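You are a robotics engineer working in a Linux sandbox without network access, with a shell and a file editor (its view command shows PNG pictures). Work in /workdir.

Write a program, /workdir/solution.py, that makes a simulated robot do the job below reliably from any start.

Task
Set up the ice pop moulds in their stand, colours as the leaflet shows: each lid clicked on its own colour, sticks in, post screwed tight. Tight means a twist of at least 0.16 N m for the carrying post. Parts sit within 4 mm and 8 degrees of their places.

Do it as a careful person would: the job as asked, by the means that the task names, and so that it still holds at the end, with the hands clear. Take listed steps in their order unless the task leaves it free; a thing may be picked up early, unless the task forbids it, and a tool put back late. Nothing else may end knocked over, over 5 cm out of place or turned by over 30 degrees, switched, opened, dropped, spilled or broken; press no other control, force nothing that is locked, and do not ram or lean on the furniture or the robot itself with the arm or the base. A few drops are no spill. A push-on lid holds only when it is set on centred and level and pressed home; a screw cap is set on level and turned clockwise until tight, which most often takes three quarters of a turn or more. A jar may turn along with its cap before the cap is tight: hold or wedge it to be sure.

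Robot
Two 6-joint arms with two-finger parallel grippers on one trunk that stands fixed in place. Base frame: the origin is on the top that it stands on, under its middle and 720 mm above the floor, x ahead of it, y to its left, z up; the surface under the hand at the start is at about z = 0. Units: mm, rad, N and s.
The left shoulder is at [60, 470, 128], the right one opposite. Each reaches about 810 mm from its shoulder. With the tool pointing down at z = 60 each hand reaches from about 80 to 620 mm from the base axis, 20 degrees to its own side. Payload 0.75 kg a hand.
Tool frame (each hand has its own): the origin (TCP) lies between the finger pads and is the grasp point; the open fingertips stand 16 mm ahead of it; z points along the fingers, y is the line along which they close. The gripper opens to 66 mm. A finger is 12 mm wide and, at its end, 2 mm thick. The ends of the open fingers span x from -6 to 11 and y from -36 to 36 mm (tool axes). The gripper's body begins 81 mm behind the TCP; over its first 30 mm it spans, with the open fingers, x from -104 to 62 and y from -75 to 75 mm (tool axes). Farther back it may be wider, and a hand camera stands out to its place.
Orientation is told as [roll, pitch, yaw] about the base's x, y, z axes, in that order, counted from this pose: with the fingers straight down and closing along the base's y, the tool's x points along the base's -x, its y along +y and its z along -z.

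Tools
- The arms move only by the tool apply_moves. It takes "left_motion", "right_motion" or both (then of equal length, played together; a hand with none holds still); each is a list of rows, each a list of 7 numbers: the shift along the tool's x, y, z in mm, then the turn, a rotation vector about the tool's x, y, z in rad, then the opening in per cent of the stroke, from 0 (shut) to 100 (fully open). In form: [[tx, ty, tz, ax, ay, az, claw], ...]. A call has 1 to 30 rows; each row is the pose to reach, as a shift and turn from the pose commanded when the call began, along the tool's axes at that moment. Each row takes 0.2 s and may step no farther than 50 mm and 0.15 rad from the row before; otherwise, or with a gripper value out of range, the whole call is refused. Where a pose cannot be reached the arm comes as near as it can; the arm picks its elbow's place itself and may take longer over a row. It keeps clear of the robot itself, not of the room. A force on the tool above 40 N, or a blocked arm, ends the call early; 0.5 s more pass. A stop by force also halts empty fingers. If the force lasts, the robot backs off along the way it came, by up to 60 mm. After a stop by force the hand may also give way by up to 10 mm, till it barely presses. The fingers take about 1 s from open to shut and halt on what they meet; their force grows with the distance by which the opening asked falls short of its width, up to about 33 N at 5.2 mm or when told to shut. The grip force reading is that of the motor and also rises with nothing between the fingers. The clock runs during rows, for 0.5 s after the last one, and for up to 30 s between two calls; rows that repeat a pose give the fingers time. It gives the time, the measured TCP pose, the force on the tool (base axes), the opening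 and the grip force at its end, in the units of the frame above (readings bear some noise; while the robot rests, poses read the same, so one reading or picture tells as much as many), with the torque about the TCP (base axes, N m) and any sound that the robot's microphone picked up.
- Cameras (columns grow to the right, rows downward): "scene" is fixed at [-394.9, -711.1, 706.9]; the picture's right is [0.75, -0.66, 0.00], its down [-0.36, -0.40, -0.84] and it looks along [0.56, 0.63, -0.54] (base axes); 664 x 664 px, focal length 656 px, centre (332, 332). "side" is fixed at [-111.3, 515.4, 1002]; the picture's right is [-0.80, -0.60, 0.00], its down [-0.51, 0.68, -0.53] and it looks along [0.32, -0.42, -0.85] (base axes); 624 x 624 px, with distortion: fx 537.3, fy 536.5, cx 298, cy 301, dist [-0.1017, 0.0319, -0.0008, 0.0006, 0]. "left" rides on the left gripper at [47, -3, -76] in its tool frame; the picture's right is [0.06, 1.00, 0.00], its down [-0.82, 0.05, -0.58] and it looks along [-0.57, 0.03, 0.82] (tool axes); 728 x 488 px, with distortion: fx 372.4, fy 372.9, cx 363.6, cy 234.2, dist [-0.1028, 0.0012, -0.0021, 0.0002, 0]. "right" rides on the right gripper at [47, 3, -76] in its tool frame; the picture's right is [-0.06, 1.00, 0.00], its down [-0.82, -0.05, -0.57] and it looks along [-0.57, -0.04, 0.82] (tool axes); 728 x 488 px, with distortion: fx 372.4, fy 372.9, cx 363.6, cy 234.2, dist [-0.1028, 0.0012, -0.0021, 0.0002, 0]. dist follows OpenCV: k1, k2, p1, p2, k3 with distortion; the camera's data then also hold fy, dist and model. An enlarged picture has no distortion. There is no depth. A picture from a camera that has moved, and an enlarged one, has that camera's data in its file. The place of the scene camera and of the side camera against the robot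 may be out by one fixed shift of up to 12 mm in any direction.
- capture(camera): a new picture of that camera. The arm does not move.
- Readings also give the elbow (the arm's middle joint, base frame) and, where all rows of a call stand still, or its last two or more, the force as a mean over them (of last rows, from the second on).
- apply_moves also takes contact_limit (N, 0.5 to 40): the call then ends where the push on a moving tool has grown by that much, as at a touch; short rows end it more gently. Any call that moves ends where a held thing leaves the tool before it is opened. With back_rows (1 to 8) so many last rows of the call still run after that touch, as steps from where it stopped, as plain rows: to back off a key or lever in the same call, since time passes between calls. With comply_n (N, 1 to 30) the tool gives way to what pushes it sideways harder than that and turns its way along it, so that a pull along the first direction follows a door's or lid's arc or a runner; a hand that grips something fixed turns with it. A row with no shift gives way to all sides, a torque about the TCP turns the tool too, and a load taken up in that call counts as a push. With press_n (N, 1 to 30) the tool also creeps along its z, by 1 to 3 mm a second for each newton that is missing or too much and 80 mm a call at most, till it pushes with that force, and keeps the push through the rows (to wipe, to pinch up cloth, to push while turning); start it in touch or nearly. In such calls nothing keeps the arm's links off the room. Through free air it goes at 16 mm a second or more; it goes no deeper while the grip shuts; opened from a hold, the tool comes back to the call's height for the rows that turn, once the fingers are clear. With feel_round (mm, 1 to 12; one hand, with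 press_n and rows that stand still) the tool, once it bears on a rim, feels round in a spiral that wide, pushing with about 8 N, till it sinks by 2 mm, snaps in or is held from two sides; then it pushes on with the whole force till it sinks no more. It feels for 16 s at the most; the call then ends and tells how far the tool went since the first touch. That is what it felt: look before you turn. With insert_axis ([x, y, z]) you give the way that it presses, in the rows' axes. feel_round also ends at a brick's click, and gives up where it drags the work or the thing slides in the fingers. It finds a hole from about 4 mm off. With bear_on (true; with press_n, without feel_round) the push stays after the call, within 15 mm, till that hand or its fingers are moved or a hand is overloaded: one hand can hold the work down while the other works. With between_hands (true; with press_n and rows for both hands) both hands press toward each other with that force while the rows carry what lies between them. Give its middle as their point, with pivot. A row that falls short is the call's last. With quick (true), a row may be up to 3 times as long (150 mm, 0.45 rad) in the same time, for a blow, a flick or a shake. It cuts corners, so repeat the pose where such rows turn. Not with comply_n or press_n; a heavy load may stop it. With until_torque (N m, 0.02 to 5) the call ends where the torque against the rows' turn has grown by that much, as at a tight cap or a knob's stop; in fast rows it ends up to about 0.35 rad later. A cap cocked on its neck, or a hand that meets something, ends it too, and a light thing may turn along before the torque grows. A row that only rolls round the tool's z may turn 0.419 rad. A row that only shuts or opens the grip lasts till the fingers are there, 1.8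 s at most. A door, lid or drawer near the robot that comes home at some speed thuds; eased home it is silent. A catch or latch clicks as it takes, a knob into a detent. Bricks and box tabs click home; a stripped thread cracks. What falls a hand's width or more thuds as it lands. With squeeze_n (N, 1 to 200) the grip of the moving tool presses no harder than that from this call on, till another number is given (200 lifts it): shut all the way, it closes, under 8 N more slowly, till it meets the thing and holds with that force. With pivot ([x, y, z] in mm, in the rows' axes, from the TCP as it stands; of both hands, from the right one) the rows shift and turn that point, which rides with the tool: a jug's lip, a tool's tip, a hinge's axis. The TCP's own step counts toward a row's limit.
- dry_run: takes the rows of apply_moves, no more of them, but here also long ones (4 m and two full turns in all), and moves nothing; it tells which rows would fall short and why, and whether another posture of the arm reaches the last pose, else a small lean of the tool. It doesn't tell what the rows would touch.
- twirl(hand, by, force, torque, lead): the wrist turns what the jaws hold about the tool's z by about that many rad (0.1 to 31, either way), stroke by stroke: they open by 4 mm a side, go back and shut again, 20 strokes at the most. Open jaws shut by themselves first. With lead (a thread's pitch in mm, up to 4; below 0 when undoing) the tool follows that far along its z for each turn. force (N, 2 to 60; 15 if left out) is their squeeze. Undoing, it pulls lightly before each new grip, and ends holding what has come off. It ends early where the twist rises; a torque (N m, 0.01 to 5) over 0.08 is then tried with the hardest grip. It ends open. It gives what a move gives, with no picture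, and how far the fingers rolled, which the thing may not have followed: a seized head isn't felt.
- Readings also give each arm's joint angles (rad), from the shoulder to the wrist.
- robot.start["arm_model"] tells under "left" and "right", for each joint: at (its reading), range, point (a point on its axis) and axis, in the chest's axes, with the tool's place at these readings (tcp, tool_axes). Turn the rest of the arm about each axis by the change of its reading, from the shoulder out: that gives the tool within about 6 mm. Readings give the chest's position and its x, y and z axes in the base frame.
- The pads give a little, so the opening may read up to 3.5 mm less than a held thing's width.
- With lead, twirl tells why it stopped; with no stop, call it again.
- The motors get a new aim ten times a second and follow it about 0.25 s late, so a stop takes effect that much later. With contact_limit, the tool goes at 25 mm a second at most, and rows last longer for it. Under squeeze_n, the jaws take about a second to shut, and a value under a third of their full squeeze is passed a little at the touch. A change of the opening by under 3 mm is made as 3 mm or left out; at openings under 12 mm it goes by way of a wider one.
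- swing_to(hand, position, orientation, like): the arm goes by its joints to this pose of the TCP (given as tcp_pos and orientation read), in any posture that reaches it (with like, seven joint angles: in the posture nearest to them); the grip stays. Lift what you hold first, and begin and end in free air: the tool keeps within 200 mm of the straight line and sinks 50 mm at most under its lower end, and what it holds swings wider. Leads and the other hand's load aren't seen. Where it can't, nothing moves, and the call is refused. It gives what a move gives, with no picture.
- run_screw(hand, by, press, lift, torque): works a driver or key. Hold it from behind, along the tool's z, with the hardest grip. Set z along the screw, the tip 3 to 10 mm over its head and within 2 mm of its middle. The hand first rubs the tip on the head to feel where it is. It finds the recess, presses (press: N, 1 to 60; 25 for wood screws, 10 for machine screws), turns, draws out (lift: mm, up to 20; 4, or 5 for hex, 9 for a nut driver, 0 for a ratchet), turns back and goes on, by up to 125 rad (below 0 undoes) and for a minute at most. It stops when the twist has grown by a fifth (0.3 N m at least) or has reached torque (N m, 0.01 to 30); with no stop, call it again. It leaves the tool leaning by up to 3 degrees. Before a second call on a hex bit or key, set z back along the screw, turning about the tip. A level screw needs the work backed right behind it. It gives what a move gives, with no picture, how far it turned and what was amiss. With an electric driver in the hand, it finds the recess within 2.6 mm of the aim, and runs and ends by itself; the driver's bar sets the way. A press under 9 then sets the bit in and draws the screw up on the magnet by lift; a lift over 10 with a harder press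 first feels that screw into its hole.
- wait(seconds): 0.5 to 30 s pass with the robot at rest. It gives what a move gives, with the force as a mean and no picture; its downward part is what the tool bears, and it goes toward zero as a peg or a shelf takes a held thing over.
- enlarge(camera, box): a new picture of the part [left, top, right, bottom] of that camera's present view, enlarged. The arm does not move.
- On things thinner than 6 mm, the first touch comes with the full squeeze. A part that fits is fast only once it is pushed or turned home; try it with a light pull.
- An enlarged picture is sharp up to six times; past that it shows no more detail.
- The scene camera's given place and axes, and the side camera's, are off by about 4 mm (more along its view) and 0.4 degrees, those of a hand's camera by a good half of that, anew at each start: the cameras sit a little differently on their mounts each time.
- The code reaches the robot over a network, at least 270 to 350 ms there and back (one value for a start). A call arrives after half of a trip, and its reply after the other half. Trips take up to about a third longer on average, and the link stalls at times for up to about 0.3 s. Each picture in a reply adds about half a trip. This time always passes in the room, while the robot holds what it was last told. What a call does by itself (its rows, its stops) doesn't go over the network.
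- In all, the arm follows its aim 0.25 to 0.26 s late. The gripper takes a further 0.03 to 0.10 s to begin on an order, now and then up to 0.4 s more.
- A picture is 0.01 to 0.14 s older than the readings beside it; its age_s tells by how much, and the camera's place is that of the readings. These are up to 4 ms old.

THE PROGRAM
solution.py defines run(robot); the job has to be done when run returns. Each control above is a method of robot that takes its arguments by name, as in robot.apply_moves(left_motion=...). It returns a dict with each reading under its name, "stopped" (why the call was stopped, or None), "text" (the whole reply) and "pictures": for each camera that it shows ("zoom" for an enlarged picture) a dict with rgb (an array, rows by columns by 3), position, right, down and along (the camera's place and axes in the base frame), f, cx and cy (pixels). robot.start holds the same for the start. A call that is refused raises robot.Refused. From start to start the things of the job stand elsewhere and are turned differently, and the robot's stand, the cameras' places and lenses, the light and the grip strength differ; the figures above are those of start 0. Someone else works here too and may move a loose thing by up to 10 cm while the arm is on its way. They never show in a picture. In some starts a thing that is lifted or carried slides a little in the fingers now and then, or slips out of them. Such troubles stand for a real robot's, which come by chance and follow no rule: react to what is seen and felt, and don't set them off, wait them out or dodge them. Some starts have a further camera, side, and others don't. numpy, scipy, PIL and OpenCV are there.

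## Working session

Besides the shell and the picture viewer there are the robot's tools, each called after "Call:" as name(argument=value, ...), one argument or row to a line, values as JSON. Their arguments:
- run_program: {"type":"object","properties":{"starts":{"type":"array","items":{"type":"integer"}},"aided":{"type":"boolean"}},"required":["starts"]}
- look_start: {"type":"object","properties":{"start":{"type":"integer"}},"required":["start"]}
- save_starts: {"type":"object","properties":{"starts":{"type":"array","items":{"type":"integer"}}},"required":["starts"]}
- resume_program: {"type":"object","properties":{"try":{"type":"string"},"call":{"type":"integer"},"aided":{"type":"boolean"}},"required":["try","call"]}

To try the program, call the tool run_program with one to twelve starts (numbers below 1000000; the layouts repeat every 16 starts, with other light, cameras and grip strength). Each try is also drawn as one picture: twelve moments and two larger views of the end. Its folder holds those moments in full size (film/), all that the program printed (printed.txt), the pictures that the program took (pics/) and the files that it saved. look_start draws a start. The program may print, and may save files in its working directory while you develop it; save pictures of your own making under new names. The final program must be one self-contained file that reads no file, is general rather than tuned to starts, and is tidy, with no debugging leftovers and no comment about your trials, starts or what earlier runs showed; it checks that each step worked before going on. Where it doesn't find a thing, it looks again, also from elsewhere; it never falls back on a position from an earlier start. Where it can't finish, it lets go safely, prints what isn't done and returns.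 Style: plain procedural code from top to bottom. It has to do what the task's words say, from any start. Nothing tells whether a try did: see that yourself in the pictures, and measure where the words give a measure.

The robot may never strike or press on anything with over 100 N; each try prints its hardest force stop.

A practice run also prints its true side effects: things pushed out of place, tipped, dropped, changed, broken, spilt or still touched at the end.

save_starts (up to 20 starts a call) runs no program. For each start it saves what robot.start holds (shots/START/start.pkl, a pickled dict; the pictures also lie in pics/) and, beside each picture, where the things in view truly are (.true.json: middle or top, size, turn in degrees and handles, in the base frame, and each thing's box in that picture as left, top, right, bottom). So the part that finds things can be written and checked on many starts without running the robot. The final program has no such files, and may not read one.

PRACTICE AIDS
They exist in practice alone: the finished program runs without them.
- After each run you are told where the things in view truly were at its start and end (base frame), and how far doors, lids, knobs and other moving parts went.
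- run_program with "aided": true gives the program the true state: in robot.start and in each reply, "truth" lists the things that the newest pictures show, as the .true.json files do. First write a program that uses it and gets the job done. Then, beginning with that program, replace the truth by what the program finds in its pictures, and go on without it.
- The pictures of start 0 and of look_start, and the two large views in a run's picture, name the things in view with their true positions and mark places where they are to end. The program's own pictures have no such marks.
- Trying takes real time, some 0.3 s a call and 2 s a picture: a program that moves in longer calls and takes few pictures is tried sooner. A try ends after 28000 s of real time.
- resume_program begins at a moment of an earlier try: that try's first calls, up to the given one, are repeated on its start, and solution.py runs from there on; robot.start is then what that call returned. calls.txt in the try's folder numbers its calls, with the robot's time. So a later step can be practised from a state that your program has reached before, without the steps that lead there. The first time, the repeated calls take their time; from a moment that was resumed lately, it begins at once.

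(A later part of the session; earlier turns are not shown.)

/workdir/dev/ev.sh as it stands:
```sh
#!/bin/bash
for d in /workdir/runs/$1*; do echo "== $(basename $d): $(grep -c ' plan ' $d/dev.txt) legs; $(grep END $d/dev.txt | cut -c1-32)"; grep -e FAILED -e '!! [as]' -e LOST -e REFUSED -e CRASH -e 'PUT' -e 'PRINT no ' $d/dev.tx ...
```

```bash
cd /workdir; dev/mk.sh dev/h.py; cat src/a_geom.py src/b_arm.py src/c_shape.py src/d_models.py
```

```text
2537 solution.py
"""Ice pop set: screw the post on, then put in the moulds, the lids and the sticks.

Lengths are in mm, angles in rad, poses are 4 x 4 matrices in the base frame.
Each part is found by fitting its outline to the pictures. A grip is chosen that is
free of collisions at both ends; the hand's camera then guides the pick and the placing.
"""
import collections
import functools
import itertools

import cv2
import numpy as np
from numpy.linalg import inv, norm
from scipy.ndimage import gaussian_filter, maximum_filter, uniform_filter
from scipy.optimize import least_squares
from scipy.spatial import ConvexHull
from scipy.spatial.transform import Rotation

HANDS = ("left", "right")
COLOURS = ("red", "orange", "yellow", "green", "blue", "purple")
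UP = np.array([0.0, 0.0, 1.0])


# ---------------------------------------------------------------- poses

def rot_x(a):
    c, s = np.cos(a), np.sin(a)
    return np.array([[1, 0, 0], [0, c, -s], [0, s, c]])


def rot_y(a):
    c, s = np.cos(a), np.sin(a)
    return np.array([[c, 0, s], [0, 1, 0], [-s, 0, c]])


def rot_z(a):
    c, s = np.cos(a), np.sin(a)
    return np.array([[c, -s, 0], [s, c, 0], [0, 0, 1]])


def pose(R=None, p=(0, 0, 0)):
    T = np.eye(4)
    if R is not None:
        T[:3, :3] = R
    T[:3, 3] = p
    return T


def shift(x, y, z):
    return pose(None, (x, y, z))


def flat(x, y, yaw, z=0.0):
    return pose(rot_z(yaw), (x, y, z))


def twist(x):
    """The pose for a shift and a rotation vector."""
    return pose(cv2.Rodrigues(np.array(x[3:6], float))[0], x[:3])


def untwist(T):
    return np.r_[T[:3, 3], Rotation.from_matrix(T[:3, :3]).as_rotvec()]


def apply(T, P):
    return np.asarray(P) @ T[:3, :3].T + T[:3, 3]


def unit(v):
    return v / (norm(v, axis=-1, keepdims=True) + 1e-12)


def angle(a, b):
    return float(np.arccos(np.clip(unit(a) @ unit(b), -1, 1)))


def wrap(a):
    return (a + np.pi) % (2 * np.pi) - np.pi


def heading(T):
    return np.arctan2(T[1, 0], T[0, 0])


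def level(T):
    return flat(*T[:2, 3], heading(T))


def blend(A, B, t):
    turn = untwist(inv(A) @ B)[3:]
    return pose(A[:3, :3] @ twist(np.r_[0, 0, 0, turn * t])[:3, :3], A[:3, 3] + (B[:3, 3] - A[:3, 3]) * t)


HALF_TURN = flat(0, 0, np.pi)
FINGERS_DOWN = np.diag([-1.0, 1.0, -1.0])


def tool_pose(x, y, z, yaw=0.0, pitch=0.0):
    return pose(rot_z(yaw) @ rot_y(pitch) @ FINGERS_DOWN, (x, y, z))


# ---------------------------------------------------------------- the arms

SHOULDERS = dict(left=np.array([60.0, 470, 128]), right=np.array([60.0, -470, 128]))
UPPER_ARM, UPPER_BEND, FOREARM, HAND_LENGTH = np.hypot(300, 59.55), np.arctan2(59.55, 300), 300.0, 199.7
WRIST_TO_TOOL = np.array([[0.0, 0, 1], [0, 1, 0], [-1, 0, 0]])
LOWEST = np.array([-2.5, -1.6, 0.5, -2.8, 0.3, -2.85])
HIGHEST = np.array([2.5, 1.12, 2.85, 2.8, 2.05, 2.85])
STROKE = 66.0

arms = {}
sounds = []


class Failed(Exception):
    """A step did not work; the message says why."""


def attempt(step, robot, *more):
    """Take a step; it tells whether the step worked, and prints why not."""
    try:
        step(robot, *more)
        return True
    except (Failed, robot.Refused, ArithmeticError, LookupError, ValueError, cv2.error) as trouble:
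        print(trouble)
        return False


def elbow_and_wrist(hand, q):
    out = np.array([np.cos(q[0]), np.sin(q[0]), 0])
    elbow = SHOULDERS[hand] + UPPER_ARM * (out * np.sin(q[1] + UPPER_BEND) + UP * np.cos(q[1] + UPPER_BEND))
    return elbow, elbow + FOREARM * (out * np.sin(q[1] + q[2]) + UP * np.cos(q[1] + q[2]))


def forward(hand, q):
    """The tool's pose at these six joint angles."""
    R = rot_z(q[0]) @ rot_y(q[1] + q[2] - np.pi / 2) @ rot_x(q[3]) @ rot_y(q[4]) @ rot_x(q[5]) @ WRIST_TO_TOOL
    return pose(R, elbow_and_wrist(hand, q)[1] + HAND_LENGTH * R[:, 2])


def joints_for(hand, T):
    """The joint angles for tool poses, elbow up and wrist bent down; out of reach the arm is stretched."""
    w = T[..., :3, 3] - HAND_LENGTH * T[..., :3, 2] - SHOULDERS[hand]
    turn, rise = np.arctan2(w[..., 1], w[..., 0]), np.arctan2(w[..., 2], np.hypot(w[..., 0], w[..., 1]))
    d = np.clip(norm(w, axis=-1), 20, UPPER_ARM + FOREARM - 0.01)
    upper = np.pi / 2 - rise - np.arccos((UPPER_ARM ** 2 + d * d - FOREARM ** 2) / (2 * UPPER_ARM * d)) - UPPER_BEND
    fore = np.arccos((FOREARM ** 2 + d * d - UPPER_ARM ** 2) / (2 * FOREARM * d)) - rise
    c, s, flatness, drop = np.cos(turn), np.sin(turn), np.cos(fore), np.sin(fore)
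    forearm = np.stack([c * flatness, s * flatness, -drop, -s, c, 0 * c, c * drop, s * drop, flatness], -1)
    M = forearm.reshape(w.shape + (3,)) @ T[..., :3, :3] @ WRIST_TO_TOOL.T
    return np.stack([turn, upper, fore + np.pi / 2 - upper, np.arctan2(M[..., 1, 0], -M[..., 2, 0]),
                     np.arccos(np.clip(M[..., 0, 0], -1, 1)), np.arctan2(M[..., 0, 1], M[..., 0, 2])], -1)


def leeway(hand, q):
    """How far the nearest joint is from the end of its range; below 0 the pose is not to be used."""
    q = q - arms[hand]["offset"]
    return np.minimum(q - LOWEST, HIGHEST - q).min(-1)


def read_pose(reply, hand):
    return pose(Rotation.from_euler("xyz", reply[hand + "_orientation"]).as_matrix() @ FINGERS_DOWN,
                reply[hand + "_tcp_pos"])


def joints(hand):
    return arms[hand]["read"] + arms[hand]["offset"]


def tool(hand):
    """Where the tool truly is: the readings, put right by the calibration."""
    return forward(hand, joints(hand))


def note(reply):
    if reply.get("heard"):
        sounds.append(str(reply["heard"]))
    for hand in HANDS:
        arm = arms[hand]
        arm.update(read=joints_for(hand, read_pose(reply, hand)), width=reply[hand + "_width"],
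                   force=np.array(reply[hand + "_ft_force"]))
        if arm["holds"]:
            move_thing(arm["holds"], tool(hand) @ arm["grip"])
    return reply


def set_up_arms(start):
    for hand in HANDS:
        mount = inv(read_pose(start, hand)) @ camera_pose(start["pictures"][hand])
        arms[hand] = dict(offset=np.zeros(6), mount=mount, aim=None, claw=STROKE,
                          trim=np.zeros((2, 6)), holds=None, grip=None, span=0.0)
    note(start)


def command(hand, read, way):
    """The pose to command so that the joints, which sag and rub, come to these readings going that way."""
    r = norm((elbow_and_wrist(hand, read)[1] - SHOULDERS[hand])[:2])
    sag = np.array([0, 0.07 * r - 7.5, 5.5, 0, 0, 0]) / 1000
    friction = np.array([2.2, 0.026 * r + 7.0, 7.2, 3.0, 3.4, 2.8]) / 1000
    back, forth = arms[hand]["trim"]
    return forward(hand, read - sag + (forth + back) / 2 + way * (friction + (forth - back) / 2))


def take_aim(robot, hand):
    """Give the arm its present place as an absolute aim, since some calls leave the aim unknown."""
    arm = arms[hand]
    arm["aim"] = command(hand, arm["read"], 0)
    orientation = Rotation.from_matrix(arm["aim"][:3, :3] @ FINGERS_DOWN).as_euler("xyz")
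    try:
        note(robot.swing_to(hand=hand, position=arm["aim"][:3, 3].tolist(), orientation=orientation.tolist()))
    except robot.Refused:
        arm["aim"] = forward(hand, arm["read"])


def send(robot, hand, aims, **options):
    """Play a list of commanded poses."""
    arm = arms[hand]
    claw = float(np.clip(100 * arm["claw"] / STROKE, 0, 100))
    for k in range(0, len(aims), 18):
        part = aims[k:k + 18]
        rows = [untwist(inv(arm["aim"]) @ T).tolist() + [claw] for T in part]
        reply = note(robot.apply_moves(**{hand + "_motion": rows}, **options))
        arm["aim"] = part[-1]
        if reply["stopped"] or "press_n" in options or "short" in reply["text"]:
            take_aim(robot, hand)
            break
    if arm["holds"] and arm["width"] < 0.5 * arm["span"]:
        name, arm["holds"] = arm["holds"], None
        lose(name, True)
        raise Failed("the %s slipped out of the fingers" % name)
    return reply


def drive(robot, hand, path, step=36, learn=0.35):
    """Follow a path of true joint angles against sag and friction; that share of the error refines their estimates."""
    arm = arms[hand]
    q, way, aims = arm["read"], np.zeros(6), []
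    for goal in path:
        goal = goal - arm["offset"]
        length = norm(forward(hand, q)[:3, 3] - forward(hand, goal)[:3, 3])
        count = int(max(length / step, abs(goal - q)[:3].max() * 450 / step, abs(goal - q).sum() / 0.15)) + 1
        way = np.where(abs(goal - q) > 0.0008, np.sign(goal - q), way)
        aims += [command(hand, at, way) for at in np.linspace(q, goal, count + 1)[1:]]
        q = goal
    reply = send(robot, hand, spaced(arm["aim"], aims + aims[-1:] * 2 + [command(hand, q, 0)]))
    if norm(forward(hand, q)[:3, 3] - forward(hand, arm["read"])[:3, 3]) > 8:
        take_aim(robot, hand)
    elif not reply["stopped"]:
        error = np.clip(q - arm["read"], -0.012, 0.012)
        arm["trim"] = np.clip(arm["trim"] + learn * error * [way < 0, way > 0], -0.015, 0.015)
    return reply


def spaced(last, aims):
    """The same commanded poses, with more between them where a row would be too long."""
    out = []
    for T in aims:
        D = untwist(inv(last) @ T)
        count = int(max(norm(D[:3]) / 48, norm(D[3:]) / 0.14)) + 1
        out += [blend(last, T, (k + 1) / count) for k in range(count)]
        last = T
    return out


def line(hand, A, B):
    count = int(max(norm(A[:3, 3] - B[:3, 3]) / 15, norm(untwist(inv(A) @ B)[3:]) / 0.1)) + 1
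    return [joints_for(hand, blend(A, B, (k + 1) / count)) for k in range(count)]


def glide(robot, hand, T, step=20, learn=0.35):
    """Move the tool in a straight line."""
    return drive(robot, hand, line(hand, tool(hand), T), step, learn)


def settle(robot, hand, T, point=(0, 0, 0), within=0.7):
    """Creep up on a pose until that point of the tool lies right, asking less each time; it gives the error that is left."""
    for k in range(7):
        if norm((apply(tool(hand), point) - apply(T, point)) * [1, 1, 0.6]) < within + 0.25 * k:
            break
        if glide(robot, hand, T, learn=0.55)["stopped"]:
            break
    return apply(tool(hand), point) - apply(T, point)


def set_jaws(robot, hand, opening, squeeze=200):
    arms[hand]["claw"] = opening
    return send(robot, hand, [arms[hand]["aim"]] * (2 if opening == 0 else 1), squeeze_n=squeeze)


# ---------------------------------------------------------------- shapes

def ring(a, b, z, r=0.0, x=0.0, y=0.0, steps=4):
    """A level rectangle with half sides a and b and corner radius r."""
    points = []
    for k, (i, j) in enumerate(((1, 1), (-1, 1), (-1, -1), (1, -1))):
        for t in (k + np.linspace(0, 1, steps + 1 if r else 1)) * np.pi / 2:
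            points.append((x + i * (a - r) + r * np.cos(t), y + j * (b - r) + r * np.sin(t), z))
    return np.array(points)


def circle(r, z, x=0.0, y=0.0, n=24):
    t = np.arange(n) * 2 * np.pi / n
    return np.c_[x + r * np.cos(t), y + r * np.sin(t), np.full(n, float(z))]


def box(x0, x1, y0, y1, z0, z1):
    return np.array(list(itertools.product((x0, x1), (y0, y1), (z0, z1))), float)


def turned(*sections, x=0.0, y=0.0, n=16):
    """A round solid from its (radius, height) sections."""
    return np.vstack([circle(r, z, x, y, n) for r, z in sections])


def creases(points):
    """The planes of a convex solid, and its edges with the normals of their two faces."""
    hull = ConvexHull(points)
    normals = hull.equations[:, :3]
    edges = [(points[np.delete(corners, n)], (normals[i], normals[j]))
             for i, corners in enumerate(hull.simplices) for n, j in enumerate(hull.neighbors[i])
             if j > i and normals[i] @ normals[j] < 0.999999]
    return np.unique(hull.equations.round(4), axis=0), edges


def shape(solids, rims=(), bulk=None, plain=()):
    """A shape from convex solids (point sets) and the rims of the holes in their faces.

    A rim is (anticlockwise points, sharp); the far side of a rim that is not sharp is not looked for.
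    The bulk is what can be bumped into, and the plain solids lack the thing's colour.
    """
    planes, edges = [], []
    for k, points in enumerate(solids):
        sides, lines = creases(points)
        planes.append(sides)
        edges += [(ends, faces, k, points.mean(0), False) for ends, faces in lines]
    for points, sharp in rims:
        face = unit(np.cross(points[1] - points[0], points[2] - points[1]))
        for a, b in zip(points, np.roll(points, -1, 0)):
            wall = unit(np.cross(face, b - a))
            edges.append(((a, b), (face, wall), -1, (a + b) / 2 - wall, sharp))
    form = dict(zip(("ends", "faces", "owner", "inner", "sharp"), map(np.array, zip(*edges))))
    hulls = [creases(points) for points in bulk or solids]
    skin = np.vstack([np.linspace(a, b, int(norm(a - b) / 6) + 2) for _, lines in hulls for (a, b), _ in lines])
    corners = np.vstack(bulk or solids)
    middle = (corners.min(0) + corners.max(0)) / 2
    form.update(planes=planes, painted=~np.isin(form["owner"], plain), bulk=[sides for sides, _ in hulls],
                skin=skin[np.unique((skin / 4).round(), axis=0, return_index=True)[1]], corners=corners,
                paint=np.vstack([points for k, points in enumerate(bulk or solids) if k not in plain]),
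                box=(corners.min(0), corners.max(0)), middle=middle, radius=norm(corners - middle, axis=1).max())
    return form


def distance(form, T, P, most=30.0):
    """How far the nearest of the points P stays from a shape at the pose T, up to a limit."""
    P = apply(inv(T), P)
    P = P[((P > form["box"][0] - most) & (P < form["box"][1] + most)).all(1)]
    return min([most] + [(P @ planes[:, :3].T + planes[:, 3]).max(1).min() for planes in form["bulk"] if len(P)])


def gap(form, T, other, U):
    A, B = apply(T, form["corners"]), apply(U, other["corners"])
    if (A.min(0) > B.max(0) + 30).any() or (B.min(0) > A.max(0) + 30).any():
        return 30.0
    return min(distance(form, T, apply(U, other["skin"])), distance(other, U, apply(T, form["skin"])))


def resting(form, *down):
    """The pose in which a shape lies on the face nearest to that direction, its middle over the origin."""
    normals = ConvexHull(form["corners"]).equations[:, :3]
    face = normals[(normals @ down).argmax()]
    axis = np.cross(face, -UP) if abs(face[2]) < 0.999 else np.array([1.0, 0, 0])
    R = Rotation.from_rotvec(unit(axis) * angle(face, -UP)).as_matrix()
    x, y, _ = R @ form["middle"]
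    return pose(R, (-x, -y, -(form["corners"] @ R[2]).min()))


# ---------------------------------------------------------------- the things

def stick_solids(x=0.0, y=0.0, z=0.0):
    top = [(9.8 * np.cos(t), side, 98.2 + 9.8 * np.sin(t)) for t in np.linspace(0, np.pi, 9) for side in (-3.9, 3.9)]
    blade = [ring(2.9, 1.5, 0), ring(5.45, 1.5, 5), ring(5.45, 1.5, 65)]
    return [np.vstack([ring(9.8, 3.9, 65), top]) + (x, y, z), np.vstack(blade) + (x, y, z)]


def tray_like(a, b, z, x, y, sharp):
    return [(ring(a, b, z, 0, i * x, j * y), sharp) for j in (-1, 1) for i in (1, 0, -1)]


PLATE, FLOOR, MOULD_SEAT, MOULD_TOP, LID_PLUG, STICK_BLADE = 59.0, 5.0, 8.0, 88.0, 7.0, 65.0
SLOTS = [shift(85 * i, 40 * j, MOULD_SEAT) for j in (-1, 1) for i in (1, 0, -1)]
STICK_SEATS = [shift(45 * i, 22 * j, 7) for i in (-1, 0, 1) for j in (-1, 1)]
LEAFLET_LEAN = pose(rot_y(np.radians(30)))
PANEL = apply(LEAFLET_LEAN, [(0, -126 + 43 * i, 65 - 21 * j) for j in (-1, 1) for i in (1, 0, -1)] + [(0, -126, 65)])

LID_CAP = np.vstack([ring(27.35, 15.35, LID_PLUG, 6.3), ring(27.25, 15.25, 17, 6.3)])
FLANGE = np.vstack([ring(27.6, 15.6, 84, 6.3), ring(27.5, 15.5, MOULD_TOP, 6.3)])
STUD = turned((3.9, PLATE), (3.9, PLATE + 11), (3, PLATE + 12), n=12)
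BLOCK = box(-115, 75, -40, 40, 0, 41)
SHEET = apply(LEAFLET_LEAN, box(0, 0.5, -210, 210, 0, 300))
MOULD_BODY = np.vstack([ring(21, 8.4, 0, 3.3), ring(22, 9.4, 1, 4.3), ring(25, 13, 84, 4.3)])
LID_SEAT = shift(0, 0, MOULD_TOP - LID_PLUG)
STICK_SEAT = shift(0, 0, 17 - STICK_BLADE)
FORMS = dict(
    capped=shape([MOULD_BODY, np.vstack([FLANGE, apply(LID_SEAT, LID_CAP)])],
                 [(apply(LID_SEAT, ring(7.4, 3.45, 17, 1, steps=2)), False)]),
    mould=shape([MOULD_BODY, FLANGE], [(ring(23, 11, MOULD_TOP, 1, steps=2), True)]),
    lid=shape([LID_CAP, np.vstack([ring(19.3, 7.5, 0, 3.5, steps=2), ring(21.7, 9.8, LID_PLUG, 4.3, steps=2)])],
              [(ring(7.4, 3.45, 17, 1, steps=2), False), (ring(5.7, 1.85, 0)[::-1], True)]),
    stick=shape(stick_solids()),
    post=shape([turned((8, 0), (8, 98)), turned((8, 98), (15, 102), (15, 120.3), (12, 124))], plain=[0]),
    stand=shape([box(-135, 135, -70, 70, PLATE - 0.3, PLATE), box(-134.5, 134.5, -69, 69, FLOOR - 0.3, FLOOR), STUD]
                + [turned((4.8, FLOOR), (4.8, PLATE - 3), x=125 * i, y=60 * j, n=12) for i in (-1, 1) for j in (-1, 1)],
                tray_like(25.1, 13.3, PLATE, 85, 40, False), [box(-135, 135, -70, 70, 0, PLATE), STUD]),
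    block=shape([BLOCK], [(circle(9, 41, -90, 0, 12), True)] + [(ring(6, 2.5, 41, 0, *T[:2, 3]), True) for T in STICK_SEATS]),
    tray=shape([box(-107, 107, -62, 62, 0, 23)], tray_like(23.4, 11.5, 23, 69.5, 35, True)),
    leaflet=shape([SHEET], bulk=[np.vstack([SHEET, [(192, -210, 0), (192, 210, 0)]])]),
    robot=shape([turned((58, 0), (58, 50), (36, 110), n=12), np.vstack([circle(26, 100, n=8), circle(26, 580, -150, n=8)])]
                + [turned((110, 0), (110, 90), x=66, y=y) for y in (-470, 470)]
                + [turned((72, 0), (72, 170), x=60, y=y, n=8) for y in (-470, 470)]))
RESTS = {kind: [resting(FORMS[kind], *down) for down in ways] for kind, ways in dict(
    mould=((0, 0, -1), (0, 1, -0.08), (1, 0, -0.07), (0, 0, 1)), lid=((0, 0, -1), (0, 1, 0), (0, 0, 1), (1, 0, 0)),
    post=((1, 0, -0.07), (0, 0, 1)), stick=((0, 1, 0),)).items()}
FULL_BLOCK = shape([BLOCK] + [s for T in STICK_SEATS for s in stick_solids(*T[:3, 3])], [(circle(9, 41, -90, 0, 12), True)])


def finger(opening, side, sections):
    """A finger from its sections: (z, least x, most x, inner face, outer face)."""
    return np.array([(x, side * (opening / 2 + y), z) for z, x0, x1, y0, y1 in sections for x in (x0, x1) for y in (y0, y1)])


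FINGER_TIP = ((16, -1, 9, -0.07, 1.75), (-50, -25, 22, 6.65, 30.9))
FINGER = ((16, -2, 10, 0, 2), (-31, -18.5, 19, 4.7, 23.5), (-51, -26, 27, 6.7, 27.5), (-73, -28, 29, 8, 27.5))
HAND_BODY = [box(-21, 19, -76, 76, -110, -73), box(-41, 30, -76, 76, -110, -86), box(18, 62, -13, 13, -110, -72),
             box(-118, -38, -24, 24, -140, -91), turned((40, -110), (40, -235), n=8)]


@functools.lru_cache(None)
def finger_shape(opening):
    return shape([finger(opening, side, FINGER) for side in (-1, 1)])


@functools.lru_cache(None)
def hand_shape(opening):
    return shape([finger(opening, side, FINGER) for side in (-1, 1)] + HAND_BODY)


STICKS = ["stick %d" % (k + 1) for k in range(6)]

things = {}
lost = {}
tumbled = set()
doubts = collections.defaultdict(list)
done = set()


def add_thing(name, kind, T, colour=None, host=None):
    """Enter a thing; T is its seat in the frame of its host, if it has one."""
    things[name] = dict(kind=kind, form=FORMS[kind], T=things[host]["T"] @ T if host else T, colour=colour, host=host, seat=T)


def move_thing(name, T):
    """Give a thing a new pose; what sits in it goes along."""
    change = T @ inv(things[name]["T"])
    things[name]["T"] = T
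    for other, thing in things.items():
        if thing["host"] == name:
            move_thing(other, change @ thing["T"])


def lose(name, fallen):
    """Note that a part is no longer where it was, and whether it fell."""
    lost[name] = dict(things.pop(name), fallen=fallen, searches=0)
    done.discard(name)
    if fallen:
        tumbled.add(name)


def guests(name):
    return [other for other, thing in things.items() if thing["host"] == name]


def rides_on(name, host):
    return name is not None and (name == host or rides_on(things[name]["host"], host))
```

Call:
run_program(
  starts=[67,68,69,70],
)

```text
start 67: the program ran to its end; ended at 1932 s after 751 calls; force stops 0; side effects: none; picture: runs/049_start67/film.png
truly, at the start (base frame, mm): red mould middle [314.0, 422.0, 13.0], turned -12.0 degrees; pop stick middle [263.0, -291.0, 61.0], turned -94.0 degrees; orange mould middle [394.0, 71.0, 44.0], turned -42.0 degrees; pop stick middle [260.0, -336.0, 61.0], turned -94.0 degrees; yellow mould middle [473.0, 320.0, 44.0], turned -11.0 degrees; pop stick middle [257.0, -381.0, 61.0], turned -94.0 degrees; green mould middle [402.0, 169.0, 44.0], turned 114.0 degrees; pop stick middle [220.0, -288.0, 61.0], turned -94.0 degrees; blue mould middle [171.0, 382.0, 44.0], turned 68.0 degrees; pop stick middle [216.0, -333.0, 61.0], turned -94.0 degrees; purple mould middle [98.0, 199.0, 44.0], turned -12.0 degrees; pop stick middle [213.0, -378.0, 61.0], turned -94.0 degrees; red lid middle [365.0, -289.0, 9.0], turned 65.0 degrees; orange lid middle [199.0, -470.0, 9.0], turned 63.0 degrees; yellow lid middle [29.0, -134.0, 9.0], turned -62.0 degrees; green lid middle [422.0, -491.0, 9.0], turned 180.0 degrees
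truly, at the end (base frame, mm): red mould middle [315.0, 56.0, 52.0], turned -90.0 degrees; pop stick middle [314.0, -29.0, 94.0], turned 88.0 degrees; orange mould middle [314.0, -29.0, 52.0], turned 90.0 degrees; pop stick middle [235.0, -29.0, 94.0], turned -90.0 degrees; yellow mould middle [316.0, -115.0, 52.0], turned 90.0 degrees; pop stick middle [235.0, -115.0, 94.0], turned 91.0 degrees; green mould middle [235.0, 54.0, 52.0], turned 90.0 degrees; pop stick middle [315.0, 56.0, 94.0], turned -88.0 degrees; blue mould middle [235.0, -29.0, 52.0], turned -90.0 degrees; pop stick middle [235.0, 55.0, 94.0], turned -89.0 degrees; purple mould middle [235.0, -114.0, 52.0], turned -90.0 degrees; pop stick middle [316.0, -115.0, 94.0], turned 90.0 degrees; red lid middle [315.0, 56.0, 98.0], turned 90.0 degrees; orange lid middle [314.0, -29.0, 98.0], turned 90.0 degrees; yellow lid middle [316.0, -115.0, 98.0], turned -89.0 degrees; green lid middle [235.0, 54.0, 98.0], turned -90.0 degrees
done

start 68: the program ran to its end; ended at 1937 s after 780 calls; force stops 0; side effects: none; picture: runs/049_start68/film.png
truly, at the start (base frame, mm): red mould middle [421.0, 30.0, 44.0], turned 107.0 degrees; pop stick middle [228.0, -272.0, 61.0], turned -84.0 degrees; orange mould middle [433.0, 215.0, 44.0], turned -21.0 degrees; pop stick middle [233.0, -316.0, 61.0], turned -84.0 degrees; yellow mould middle [452.0, 337.0, 44.0], turned 144.0 degrees; pop stick middle [238.0, -361.0, 61.0], turned -84.0 degrees; green mould middle [96.0, 324.0, 44.0], turned -127.0 degrees; pop stick middle [185.0, -276.0, 61.0], turned -84.0 degrees; blue mould middle [279.0, 490.0, 44.0], turned 163.0 degrees; pop stick middle [189.0, -321.0, 61.0], turned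 -84.0 degrees; purple mould middle [147.0, 168.0, 44.0], turned -111.0 degrees; pop stick middle [194.0, -366.0, 61.0], turned -84.0 degrees; red lid middle [93.0, -335.0, 9.0], turned 161.0 degrees; orange lid middle [357.0, -338.0, 9.0], turned -70.0 degrees; yellow lid middle [420.0, -57.0, 9.0], turned 33.0 degrees; green lid middle [44.0, -188.0, 9.0], turned -88.0 degrees
truly, at the end (base frame, mm): red mould middle [315.0, 105.0, 52.0], turned 90.0 degrees; pop stick middle [235.0, 105.0, 94.0], turned -90.0 degrees; orange mould middle [315.0, 21.0, 52.0], turned -90.0 degrees; pop stick middle [235.0, 20.0, 94.0], turned -89.0 degrees; yellow mould middle [315.0, -65.0, 52.0], turned 90.0 degrees; pop stick middle [235.0, -64.0, 94.0], turned -90.0 degrees; green mould middle [235.0, 105.0, 52.0], turned 90.0 degrees; pop stick middle [315.0, 105.0, 94.0], turned 90.0 degrees; blue mould middle [235.0, 20.0, 52.0], turned 90.0 degrees; pop stick middle [315.0, 22.0, 95.0], turned -91.0 degrees; purple mould middle [235.0, -64.0, 52.0], turned -90.0 degrees; pop stick middle [315.0, -64.0, 94.0], turned 90.0 degrees; red lid middle [315.0, 105.0, 98.0], turned 90.0 degrees; orange lid middle [315.0, 21.0, 99.0], turned 89.0 degrees; yellow lid middle [315.0, -65.0, 98.0], turned 90.0 degrees; green lid middle [235.0, 105.0, 98.0], turned 90.0 degrees
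done

start 69: the program ran to its end; ended at 1905 s after 765 calls; force stops 0; side effects: none; picture: runs/049_start69/film.png
truly, at the start (base frame, mm): red mould middle [71.0, 87.0, 44.0], turned -82.0 degrees; pop stick middle [232.0, -235.0, 61.0], turned -90.0 degrees; orange mould middle [547.0, 235.0, 44.0], turned -146.0 degrees; pop stick middle [232.0, -280.0, 61.0], turned -90.0 degrees; yellow mould middle [427.0, 32.0, 44.0], turned -85.0 degrees; pop stick middle [232.0, -325.0, 61.0], turned -90.0 degrees; green mould middle [404.0, 137.0, 44.0], turned 19.0 degrees; pop stick middle [188.0, -235.0, 61.0], turned -90.0 degrees; blue mould middle [434.0, 256.0, 44.0], turned -160.0 degrees; pop stick middle [188.0, -280.0, 61.0], turned -90.0 degrees; purple mould middle [443.0, 386.0, 44.0], turned -13.0 degrees; pop stick middle [188.0, -325.0, 61.0], turned -90.0 degrees; red lid middle [71.0, -90.0, 9.0], turned -104.0 degrees; orange lid middle [73.0, -288.0, 9.0], turned 106.0 degrees; yellow lid middle [317.0, -322.0, 9.0], turned -30.0 degrees; green lid middle [417.0, -143.0, 9.0], turned 153.0 degrees
truly, at the end (base frame, mm): red mould middle [316.0, 105.0, 52.0], turned 90.0 degrees; pop stick middle [235.0, 105.0, 94.0], turned 90.0 degrees; orange mould middle [315.0, 21.0, 52.0], turned 90.0 degrees; pop stick middle [236.0, 21.0, 94.0], turned -90.0 degrees; yellow mould middle [315.0, -64.0, 52.0], turned -90.0 degrees; pop stick middle [235.0, -65.0, 94.0], turned 92.0 degrees; green mould middle [235.0, 105.0, 52.0], turned 90.0 degrees; pop stick middle [315.0, 105.0, 94.0], turned -90.0 degrees; blue mould middle [235.0, 21.0, 52.0], turned 90.0 degrees; pop stick middle [315.0, 21.0, 94.0], turned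 90.0 degrees; purple mould middle [235.0, -64.0, 52.0], turned -90.0 degrees; pop stick middle [316.0, -64.0, 94.0], turned 92.0 degrees; red lid middle [316.0, 105.0, 98.0], turned 91.0 degrees; orange lid middle [315.0, 21.0, 98.0], turned 89.0 degrees; yellow lid middle [315.0, -64.0, 98.0], turned -90.0 degrees; green lid middle [235.0, 105.0, 98.0], turned 90.0 degrees
done

start 70: the program ran to its end; ended at 1666 s after 668 calls; force stops 0; side effects: none; picture: runs/049_start70/film.png
truly, at the start (base frame, mm): red mould middle [497.0, 314.0, 44.0], turned 74.0 degrees; pop stick middle [224.0, -273.0, 61.0], turned -85.0 degrees; orange mould middle [68.0, 287.0, 44.0], turned 50.0 degrees; pop stick middle [228.0, -318.0, 61.0], turned -85.0 degrees; yellow mould middle [79.0, 188.0, 44.0], turned 148.0 degrees; pop stick middle [231.0, -363.0, 61.0], turned -85.0 degrees; green mould middle [166.0, 335.0, 44.0], turned -124.0 degrees; pop stick middle [180.0, -277.0, 61.0], turned -85.0 degrees; blue mould middle [451.0, 198.0, 44.0], turned -164.0 degrees; pop stick middle [184.0, -322.0, 61.0], turned -85.0 degrees; purple mould middle [397.0, 109.0, 44.0], turned 88.0 degrees; pop stick middle [187.0, -367.0, 61.0], turned -85.0 degrees; red lid middle [363.0, -418.0, 9.0], turned 17.0 degrees; orange lid middle [398.0, -146.0, 9.0], turned 79.0 degrees; yellow lid middle [381.0, -338.0, 9.0], turned 100.0 degrees; green lid middle [374.0, -230.0, 9.0], turned 17.0 degrees
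truly, at the end (base frame, mm): red mould middle [315.0, 55.0, 52.0], turned 90.0 degrees; pop stick middle [235.0, 55.0, 94.0], turned 90.0 degrees; orange mould middle [315.0, -29.0, 52.0], turned -90.0 degrees; pop stick middle [236.0, -31.0, 94.0], turned -90.0 degrees; yellow mould middle [315.0, -114.0, 52.0], turned 90.0 degrees; pop stick middle [235.0, -115.0, 94.0], turned 91.0 degrees; green mould middle [236.0, 55.0, 52.0], turned 90.0 degrees; pop stick middle [316.0, 55.0, 94.0], turned -90.0 degrees; blue mould middle [235.0, -31.0, 52.0], turned 90.0 degrees; pop stick middle [315.0, -29.0, 94.0], turned 90.0 degrees; purple mould middle [235.0, -115.0, 52.0], turned -90.0 degrees; pop stick middle [315.0, -114.0, 94.0], turned 90.0 degrees; red lid middle [315.0, 55.0, 98.0], turned -90.0 degrees; orange lid middle [315.0, -29.0, 98.0], turned 90.0 degrees; yellow lid middle [315.0, -114.0, 98.0], turned 90.0 degrees; green lid middle [236.0, 55.0, 98.0], turned 90.0 degrees
done
```

```bash
cd /workdir; dev/ev.sh 049; cat src/e_see.py
```

```text
== 049_start67: 24 legs; [751 1931] END real 1128s {'robo
[92 279] FAILED in put the post did not go in
[186 514]   !! apply_moves stopped in row 12 (left hand): the held thing left the tool; the commanded pose is now the measured one {'stopped
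[187 516] LOST yellow mould True
[187 516] FAILED in send the yellow mould slipped out of the fingers
== 049_start68: 26 legs; [780 1936] END real 1113s {'robo
[227 599] FAILED in put the orange mould did not go in
[649 1614] FAILED in put the stick 3 did not go in
== 049_start69: 24 legs; [765 1905] END real 1081s {'robo
== 049_start70: 22 legs; [668 1666] END real 952s {'robot
# ---------------------------------------------------------------- pictures

HUES = dict(red=(-1, 15, 0.40), orange=(27, 14, 0.40), yellow=(52, 13, 0.30),
            green=(122, 42, 0.24), blue=(212, 26, 0.24), purple=(274, 28, 0.24))

fixed_cameras = {}
open_views = {}
maps = {}
view_numbers = itertools.count()


def remembered(make):
    """Keep the latest maps that a function makes from views."""
    def recall(view, *more):
        key = (make, view["number"], more)
        maps[key] = maps.pop(key) if key in maps else make(view, *more)
        if len(maps) > 50:
            del maps[next(iter(maps))]
        return maps[key]
    return recall


def camera_pose(picture):
    U, _, V = np.linalg.svd(np.c_[picture["right"], picture["down"], picture["along"]])
    return pose(U @ V, picture["position"])


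def make_view(picture, camera):
    """A picture, made ready for fitting; for a hand's camera with the arm's readings."""
    view = dict(camera=camera, number=next(view_numbers), T=camera_pose(picture), rgb=picture["rgb"],
                size=np.array(picture["rgb"].shape[1::-1]),
                f=np.array([picture["f"], picture.get("fy", picture["f"])]), c=np.array([picture["cx"], picture["cy"]]),
                dist=np.array(picture.get("dist", np.zeros(5)), float))
    if camera in HANDS:
        view.update(read=arms[camera]["read"], width=arms[camera]["width"])
    return correct_view(view)


def correct_view(view):
    """Put the view's camera where the calibration says that it is."""
    camera = view["camera"]
    if camera in HANDS:
        view["tool"] = forward(camera, view["read"] + arms[camera]["offset"])
        view["T"] = view["tool"] @ arms[camera]["mount"]
    else:
        view["T"] = fixed_cameras.setdefault(camera, view["T"])
    return view


def look(robot, camera):
    return make_view(robot.capture(camera=camera)["pictures"][camera], camera)


def look_closely(robot, hand, P):
    """An enlarged picture of the points P from a hand's camera."""
    view = dict(open_views[hand], T=tool(hand) @ arms[hand]["mount"])
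    u, size = pixels(view, P), view["size"]
    half = np.clip((np.ptp(u, axis=0) / size).max() / 2 + 0.03, 0.2, 0.5) * size
    middle = np.clip((u.max(0) + u.min(0)) / 2, half, size - half)
    box = np.r_[middle - half, middle + half].round().astype(int).tolist()
    return make_view(robot.enlarge(camera=hand, box=box)["pictures"]["zoom"], hand)


def project(view, P):
    """Pixels of points that are given in the camera's frame."""
    z = np.maximum(P[..., 2], 1.0)
    x, y = P[..., 0] / z, P[..., 1] / z
    k1, k2, p1, p2, k3 = view["dist"].tolist()
    r2 = np.minimum(x * x + y * y, 2.5)
    k = 1 + r2 * (k1 + r2 * (k2 + r2 * k3))
    u = x * k + 2 * p1 * x * y + p2 * (r2 + 2 * x * x)
    v = y * k + 2 * p2 * x * y + p1 * (r2 + 2 * y * y)
    (fx, fy), (cx, cy) = view["f"].tolist(), view["c"].tolist()
    return np.stack([u * fx + cx, v * fy + cy], -1)


def pixels(view, P):
    return project(view, apply(inv(view["T"]), P))


def in_picture(view, P, border=4):
    P = apply(inv(view["T"]), P)
    u = project(view, P)
    return (P[..., 2] > 15) & (u > border).all(-1) & (u < view["size"] - 1 - border).all(-1)


def rays(view, u):
    K = np.array([[view["f"][0], 0, view["c"][0]], [0, view["f"][1], view["c"][1]], [0, 0, 1]])
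    xy = cv2.undistortPoints(np.array(u, float).reshape(-1, 1, 2), K, view["dist"])[:, 0]
    return unit(np.c_[xy, np.ones(len(xy))]) @ view["T"][:3, :3].T


def at_height(view, u, z):
    d = rays(view, u)
    return view["T"][:3, 3] + d * ((z - view["T"][2, 3]) / np.minimum(d[:, 2], -0.02))[:, None]


def lookup(image, u):
    u = np.ascontiguousarray(u, np.float32)
    return cv2.remap(image, u, None, cv2.INTER_LINEAR, borderMode=cv2.BORDER_CONSTANT)


def smooth(view):
    return cv2.GaussianBlur(view["rgb"].astype(np.float32), (0, 0), 0.8)


@remembered
def lab_map(view):
    return cv2.transform(smooth(view), np.array([[1 / 3, 1 / 3, 1 / 3], [1, -1, 0], [0.5, 0.5, -1]]))


@remembered
def warmth_map(view):
    """How much redder than green each pixel is, whether lit or shaded."""
    lab = lab_map(view)
    return cv2.blur(lab[..., 1] / (lab[..., 0] + 25), (3, 3))


def standing_out(image):
    """By how much each pixel's value exceeds those round it."""
    return image - cv2.medianBlur(np.clip(image, 0, 255).astype(np.uint8), 91)


@remembered
def hsv_map(view):
    return cv2.split(cv2.cvtColor(smooth(view), cv2.COLOR_RGB2HSV))


@remembered
def colour_map(view, colour, ease=0.0):
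    """How well each pixel has that colour, from 0 to 1; with ease, paler pixels count too."""
    h, s, v = hsv_map(view)
    if colour == "dark":
        m = np.clip((0.64 - v / np.percentile(v[::4, ::4], 88)) / 0.12, 0, 1) * np.clip((32 - s * v) / 10, 0, 1)
    elif colour == "pale":
        cooler, brighter = -standing_out(500 * warmth_map(view) + 60) / 20, standing_out(lab_map(view)[..., 0]) / 25
        m = np.clip(cooler + brighter - 0.4, 0, 1) * np.clip(brighter + 1.2, 0, 1) * np.clip((0.3 - s) / 0.08, 0, 1)
    else:
        hue, width, least = HUES[colour]
        off = abs((h - hue + 180) % 360 - 180) - 25 * ease
        m = np.clip((width - off) / 4 + 0.5, 0, 1) * np.clip((s - least + ease) / 0.12, 0, 1) * np.clip((s * v - 10) / 10, 0, 1)
    return m.astype(np.float32)


def clear_map(view):
    """1 where the robot does not hide the table."""
    if "clear" not in view:
        if view["camera"] in HANDS:
            mask = np.zeros(view["size"][::-1], np.uint8)
            skin = finger_shape(round(view["width"]))["skin"]
            for side in (-1, 1):
                u = pixels(view, apply(view["tool"], skin[(skin[:, 1] * side > 0) & (skin[:, 2] > -60)]))
                cv2.fillConvexPoly(mask, cv2.convexHull(u.astype(np.int32)), 1)
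        else:
            mask = cv2.morphologyEx((colour_map(view, "dark") > 0.5).astype(np.uint8), cv2.MORPH_OPEN, np.ones((21, 21)))
        view["clear"] = 1 - cv2.dilate(mask, np.ones((9, 9)))
    return view["clear"]


def at_points(view, image, P):
    """The values of a view's map at the points P."""
    return lookup(image, pixels(view, P).reshape(-1, P.shape[-2], 2)).reshape(P.shape[:-1])


def visible(view, P):
    return in_picture(view, P) * at_points(view, clear_map(view), P).astype(float)


def edge_tensor(lab):
    """How the edges run at each pixel, as a normalised structure tensor."""
    lab = cv2.GaussianBlur(lab, (0, 0), 1.0)
    gx, gy = cv2.Sobel(lab, cv2.CV_32F, 1, 0) / 8, cv2.Sobel(lab, cv2.CV_32F, 0, 1) / 8
    A = np.dstack([(gx * gx).sum(2), (gx * gy).sum(2), (gy * gy).sum(2)])
    return A / (A[..., :1] + A[..., 2:] + 7)


@remembered
def edge_map(view, blur):
    return cv2.GaussianBlur(edge_map(view, 0), (0, 0), blur) if blur else edge_tensor(lab_map(view))


def edge_strength(A, n):
    """The share of an edge that runs across the normal n, less that of other edges."""
    return A[..., 0] * (n[..., 0] ** 2 - 0.4) + 2 * A[..., 1] * n[..., 0] * n[..., 1] + A[..., 2] * (n[..., 1] ** 2 - 0.4)


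def behind(planes, eye, P, margin):
    """Which of the points P a convex solid, grown by the margin, hides from the eye."""
    start = planes[:, :3] @ eye + planes[:, 3] - margin
    slope = (P - eye) @ planes[:, :3].T
    t = -start / np.where(abs(slope) < 1e-9, 1e-9, slope)
    enter = np.where(slope < 0, t, 0).max(1)
    leave = np.where(slope >= 0, t, 1).min(1)
    return enter < np.minimum(leave, 1)


def hidden(eye, P, screens):
    """Which points are hidden by any of the screens, each (shape, pose, margin)."""
    out = np.zeros(len(P), bool)
    way = P - eye
    length = norm(way, axis=1)
    for form, T, margin in screens:
        to_middle = apply(T, form["middle"]) - eye
        along = np.clip(way @ to_middle / length, 0, length)
        near = ~out & (norm(way * (along / length)[:, None] - to_middle, axis=1) < form["radius"] + margin)
        if near.any():
            back = inv(T)
            for planes in form["bulk"]:
                out[near] |= behind(planes, apply(back, eye), apply(back, P[near]), margin)
    return out


def outline(view, form, T, screens=(), most=260, share=1.0):
    """The visible edge points of a shape at the pose T, in the shape's own frame."""
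    C = inv(view["T"]) @ T
    eye = inv(C)[:3, 3]
    ends, owner = form["ends"], form["owner"]
    facing = np.einsum("ijk,ik->ij", form["faces"], unit(eye - ends.mean(1)))
    rim = (facing[:, 0] > 0.15) & (form["sharp"] | (facing[:, 1] < 0.1))
    index = np.flatnonzero(np.where(owner < 0, rim, facing[:, 0] * facing[:, 1] <= 0))
    u = project(view, apply(C, ends[index]))
    lengths = np.clip(norm(u[:, 1] - u[:, 0], axis=1), 1e-3, 900)
    step = max(3.0, share * lengths.sum() / most)
    reach = np.cumsum(lengths)
    at = np.linspace(0, reach[-1], 2 * int(reach[-1] / step) + 3)[1::2]
    k = np.searchsorted(reach, at)
    t = ((reach[k] - at) / lengths[k])[:, None]
    index = index[k]
    X = ends[index, 0] * (1 - t) + ends[index, 1] * t
    across = unit(np.cross(ends[index, 1] - ends[index, 0], X - eye))
    across *= np.sign(((X - form["inner"][index]) * across).sum(1))[:, None]
    keep = (in_picture if view["camera"] in HANDS else visible)(view, apply(T, X)) > 0.5
    solo = owner[index] >= 0
    for k, planes in enumerate(form["planes"]):
        other = owner[index] != k
        keep &= ~(other & behind(planes, eye, X + 0.3 * across, -0.1))
        solo &= ~(other & behind(planes, eye, X + 1.0 * across + unit(X - eye) * 400, 0))
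    if keep.any():
        keep[keep] = ~hidden(view["T"][:3, 3], apply(T, X[keep]), screens)
    if share == 1 and step > 4 and keep.mean() < 0.4:
        return outline(view, form, T, screens, most, keep.mean() + 0.02)
    return dict(X=X[keep], along=unit(np.cross(X - eye, across))[keep], solo=solo[keep],
                painted=form["painted"][index[keep]], scale=view["f"][0] / norm(X - eye, axis=1)[keep], whole=len(X))


def edge_pixels(view, C, edge):
    """Pixels and outward normals of edge points; C holds one or more poses in the camera's frame."""
    X = np.stack([edge["X"], edge["X"] + 0.2 * edge["along"]]).astype(np.float32)
    C = C.astype(np.float32)
    u, ahead = (project(view, P @ np.swapaxes(C[..., :3, :3], -1, -2) + C[..., None, :3, 3]) for P in X)
    du, dv = np.moveaxis(ahead - u, -1, 0)
    return u, np.stack([dv, -du], -1) / (np.hypot(du, dv) + 1e-6)[..., None]


def match_edges(view, C, edge, colour, reach):
    """For each edge point the likeliest edge in the picture, within reach pixels across it."""
    u, n = edge_pixels(view, C, edge)
    s = np.arange(-reach - 1.5, reach + 1.6, 0.5)
    grid = u[:, None] + s[None, :, None] * n[:, None]
    t = n[:, None, ::-1] * [1, -1]
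    profile = sum(lookup(lab_map(view), grid + k * t) for k in (-2, -1, 0, 1, 2)) / 5
    g = norm(profile[:, 4:] - profile[:, :-4], axis=2)
    s, grid = s[2:-2], grid[:, 2:-2]
    score = np.sqrt(np.minimum(g, 60)) * np.exp(-0.5 * (s / (reach + 0.5)) ** 2)
    score *= (g >= np.roll(g, 1, 1)) & (g >= np.roll(g, -1, 1)) & (g > 4)
    score *= (grid > 3).all(-1) & (grid < view["size"] - 4).all(-1)
    score[:, [0, -1]] = 0
    if colour:
        score *= (lookup(colour_map(view, colour, 0.17), grid - 2.5 * n[:, None]) > 0.4) | ~edge["painted"][:, None]
    if colour in HUES:
        score *= 1 - 0.8 * edge["solo"][:, None] * lookup(colour_map(view, colour), grid + 2.5 * n[:, None])
    best = score.argmax(1).clip(1, len(s) - 2)
    rows = np.arange(len(u))
    a, b, c = g[rows, best - 1], g[rows, best], g[rows, best + 1]
    offset = s[best] + np.clip(0.25 * (a - c) / np.minimum(a - 2 * b + c, -1e-6), -0.3, 0.3)
    weight = np.minimum(b / 14, 1) * (score[rows, best] > 0)
    return u + offset[:, None] * n, n, weight


def twists(x):
    T = np.tile(np.eye(4), (len(x), 1, 1))
    T[:, :3, :3] = Rotation.from_rotvec(x[:, 3:]).as_matrix()
    T[:, :3, 3] = x[:, :3]
    return T


def outline_score(view, edge, u, n, colour, blur):
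    """For each set of pixels u, how much of an outline lies on edges and has the colour just inside."""
    score = edge_strength(lookup(edge_map(view, round(blur)), u), n).sum(1) * (1 + blur / 3)
    if colour:
        M = colour_map(view, colour)
        step = (1.5 + 1.5 * blur) * n
        score += (lookup(M, u - step) - lookup(M, u + step) * edge["solo"]) @ edge["painted"] * 0.6
    if colour == "dark":
        W = warmth_map(view)
        contrast = lookup(W, u + 3 * n) - lookup(W, u - 5 * edge["scale"][:, None] * n)
        score += np.clip(contrast / 0.06, -1, 1) @ ~edge["painted"] * 0.6
    return score


def search(views, form, colour, T, pivot, sigma, screens, start):
    """The twist about the pivot, within a few sigma, whose outline lies best on the pictures' edges."""
    rng = np.random.default_rng(0)
    rest = inv(pivot) @ T
    pool, spread = start[None], 1.2
    for stage in range(4):
        x = pool[rng.integers(len(pool), size=700)] + rng.normal(size=(700, 6)) * sigma * spread
        x[:len(pool)] = pool
        poses = pivot @ twists(x) @ rest
        score, count = np.zeros(len(x)), 0
        for view, around in zip(views, screens):
            edge = outline(view, form, poses[0], around, 110)
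            if len(edge["X"]) < 4:
                continue
            u, n = edge_pixels(view, inv(view["T"]) @ poses, edge)
            blur = np.clip(np.median(norm(u - u[0], axis=2)) * 0.16, 1, 6) if stage == 0 else max(1, 3 - stage)
            score += outline_score(view, edge, u, n, colour, blur)
            count += len(edge["X"])
        score = score / max(count, 1) - (0.002 * (x / sigma) ** 2 + 0.0004 * (x / sigma) ** 4).sum(1)
        pool = x[np.argsort(-score)[:(14, 8, 4, 1)[stage]]]
        spread *= 0.42
    return pool[0]


def fit(views, form, colour, T, pivot, sigma, screens, coarse=True, reaches=(6, 4, 3, 2, 2)):
    """Fit a shape's pose to the views, from the guess T.

    The pose may differ from the guess by a twist about the pivot with deviations sigma.
    It gives the pose, the share of the visible outline that was found, and how sure each part of the twist is.
    """
    sigma = np.array(sigma, float)
    rest = inv(pivot) @ T
    x = search(views, form, colour, T, pivot, sigma, screens, np.zeros(6)) if coarse else np.zeros(6)
    nudges = np.r_[np.zeros((1, 6)), np.diag([0.05] * 3 + [0.0005] * 3)]
    result = dict(T=T, quality=0.0, count=0, seen=0.0, info=np.zeros((6, 6)), x=x)
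    for reach in reaches:
        found, whole = [], 0
        for view, around in zip(views, screens):
            now = pivot @ twist(x) @ rest
            edge = outline(view, form, now, around)
            whole += edge["whole"]
            if len(edge["X"]) >= 4:
                found.append((view, edge["X"]) + match_edges(view, inv(view["T"]) @ now, edge, colour, reach))
        if not found:
            return result
        weight = np.concatenate([f[4] for f in found])
        for _ in range(3):
            poses = pivot @ twists(x + nudges) @ rest
            gaps = []
            for view, X, target, n, _ in found:
                C = inv(view["T"]) @ poses
                gaps.append(((project(view, X @ np.swapaxes(C[:, :3, :3], 1, 2) + C[:, None, :3, 3]) - target) * n).sum(2))
            gaps = np.hstack(gaps)
            J = (gaps[1:] - gaps[0]).T / nudges[1:].sum(1)
            w = weight / (1 + (gaps[0] / (0.35 * reach)) ** 2) * min(1, 40 / len(weight)) / 0.6 ** 2
            info = (J * w[:, None]).T @ J
            x = x - np.linalg.solve(info + np.diag(sigma ** -2), J.T @ (w * gaps[0]) + x / sigma ** 2)
        good = (weight > 0) & (abs(gaps[0]) < 1.3)
        result = dict(T=pivot @ twist(x) @ rest, quality=float(good.mean()), count=int(good.sum()),
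                      seen=len(good) / whole, info=info, x=x)
    return result
```

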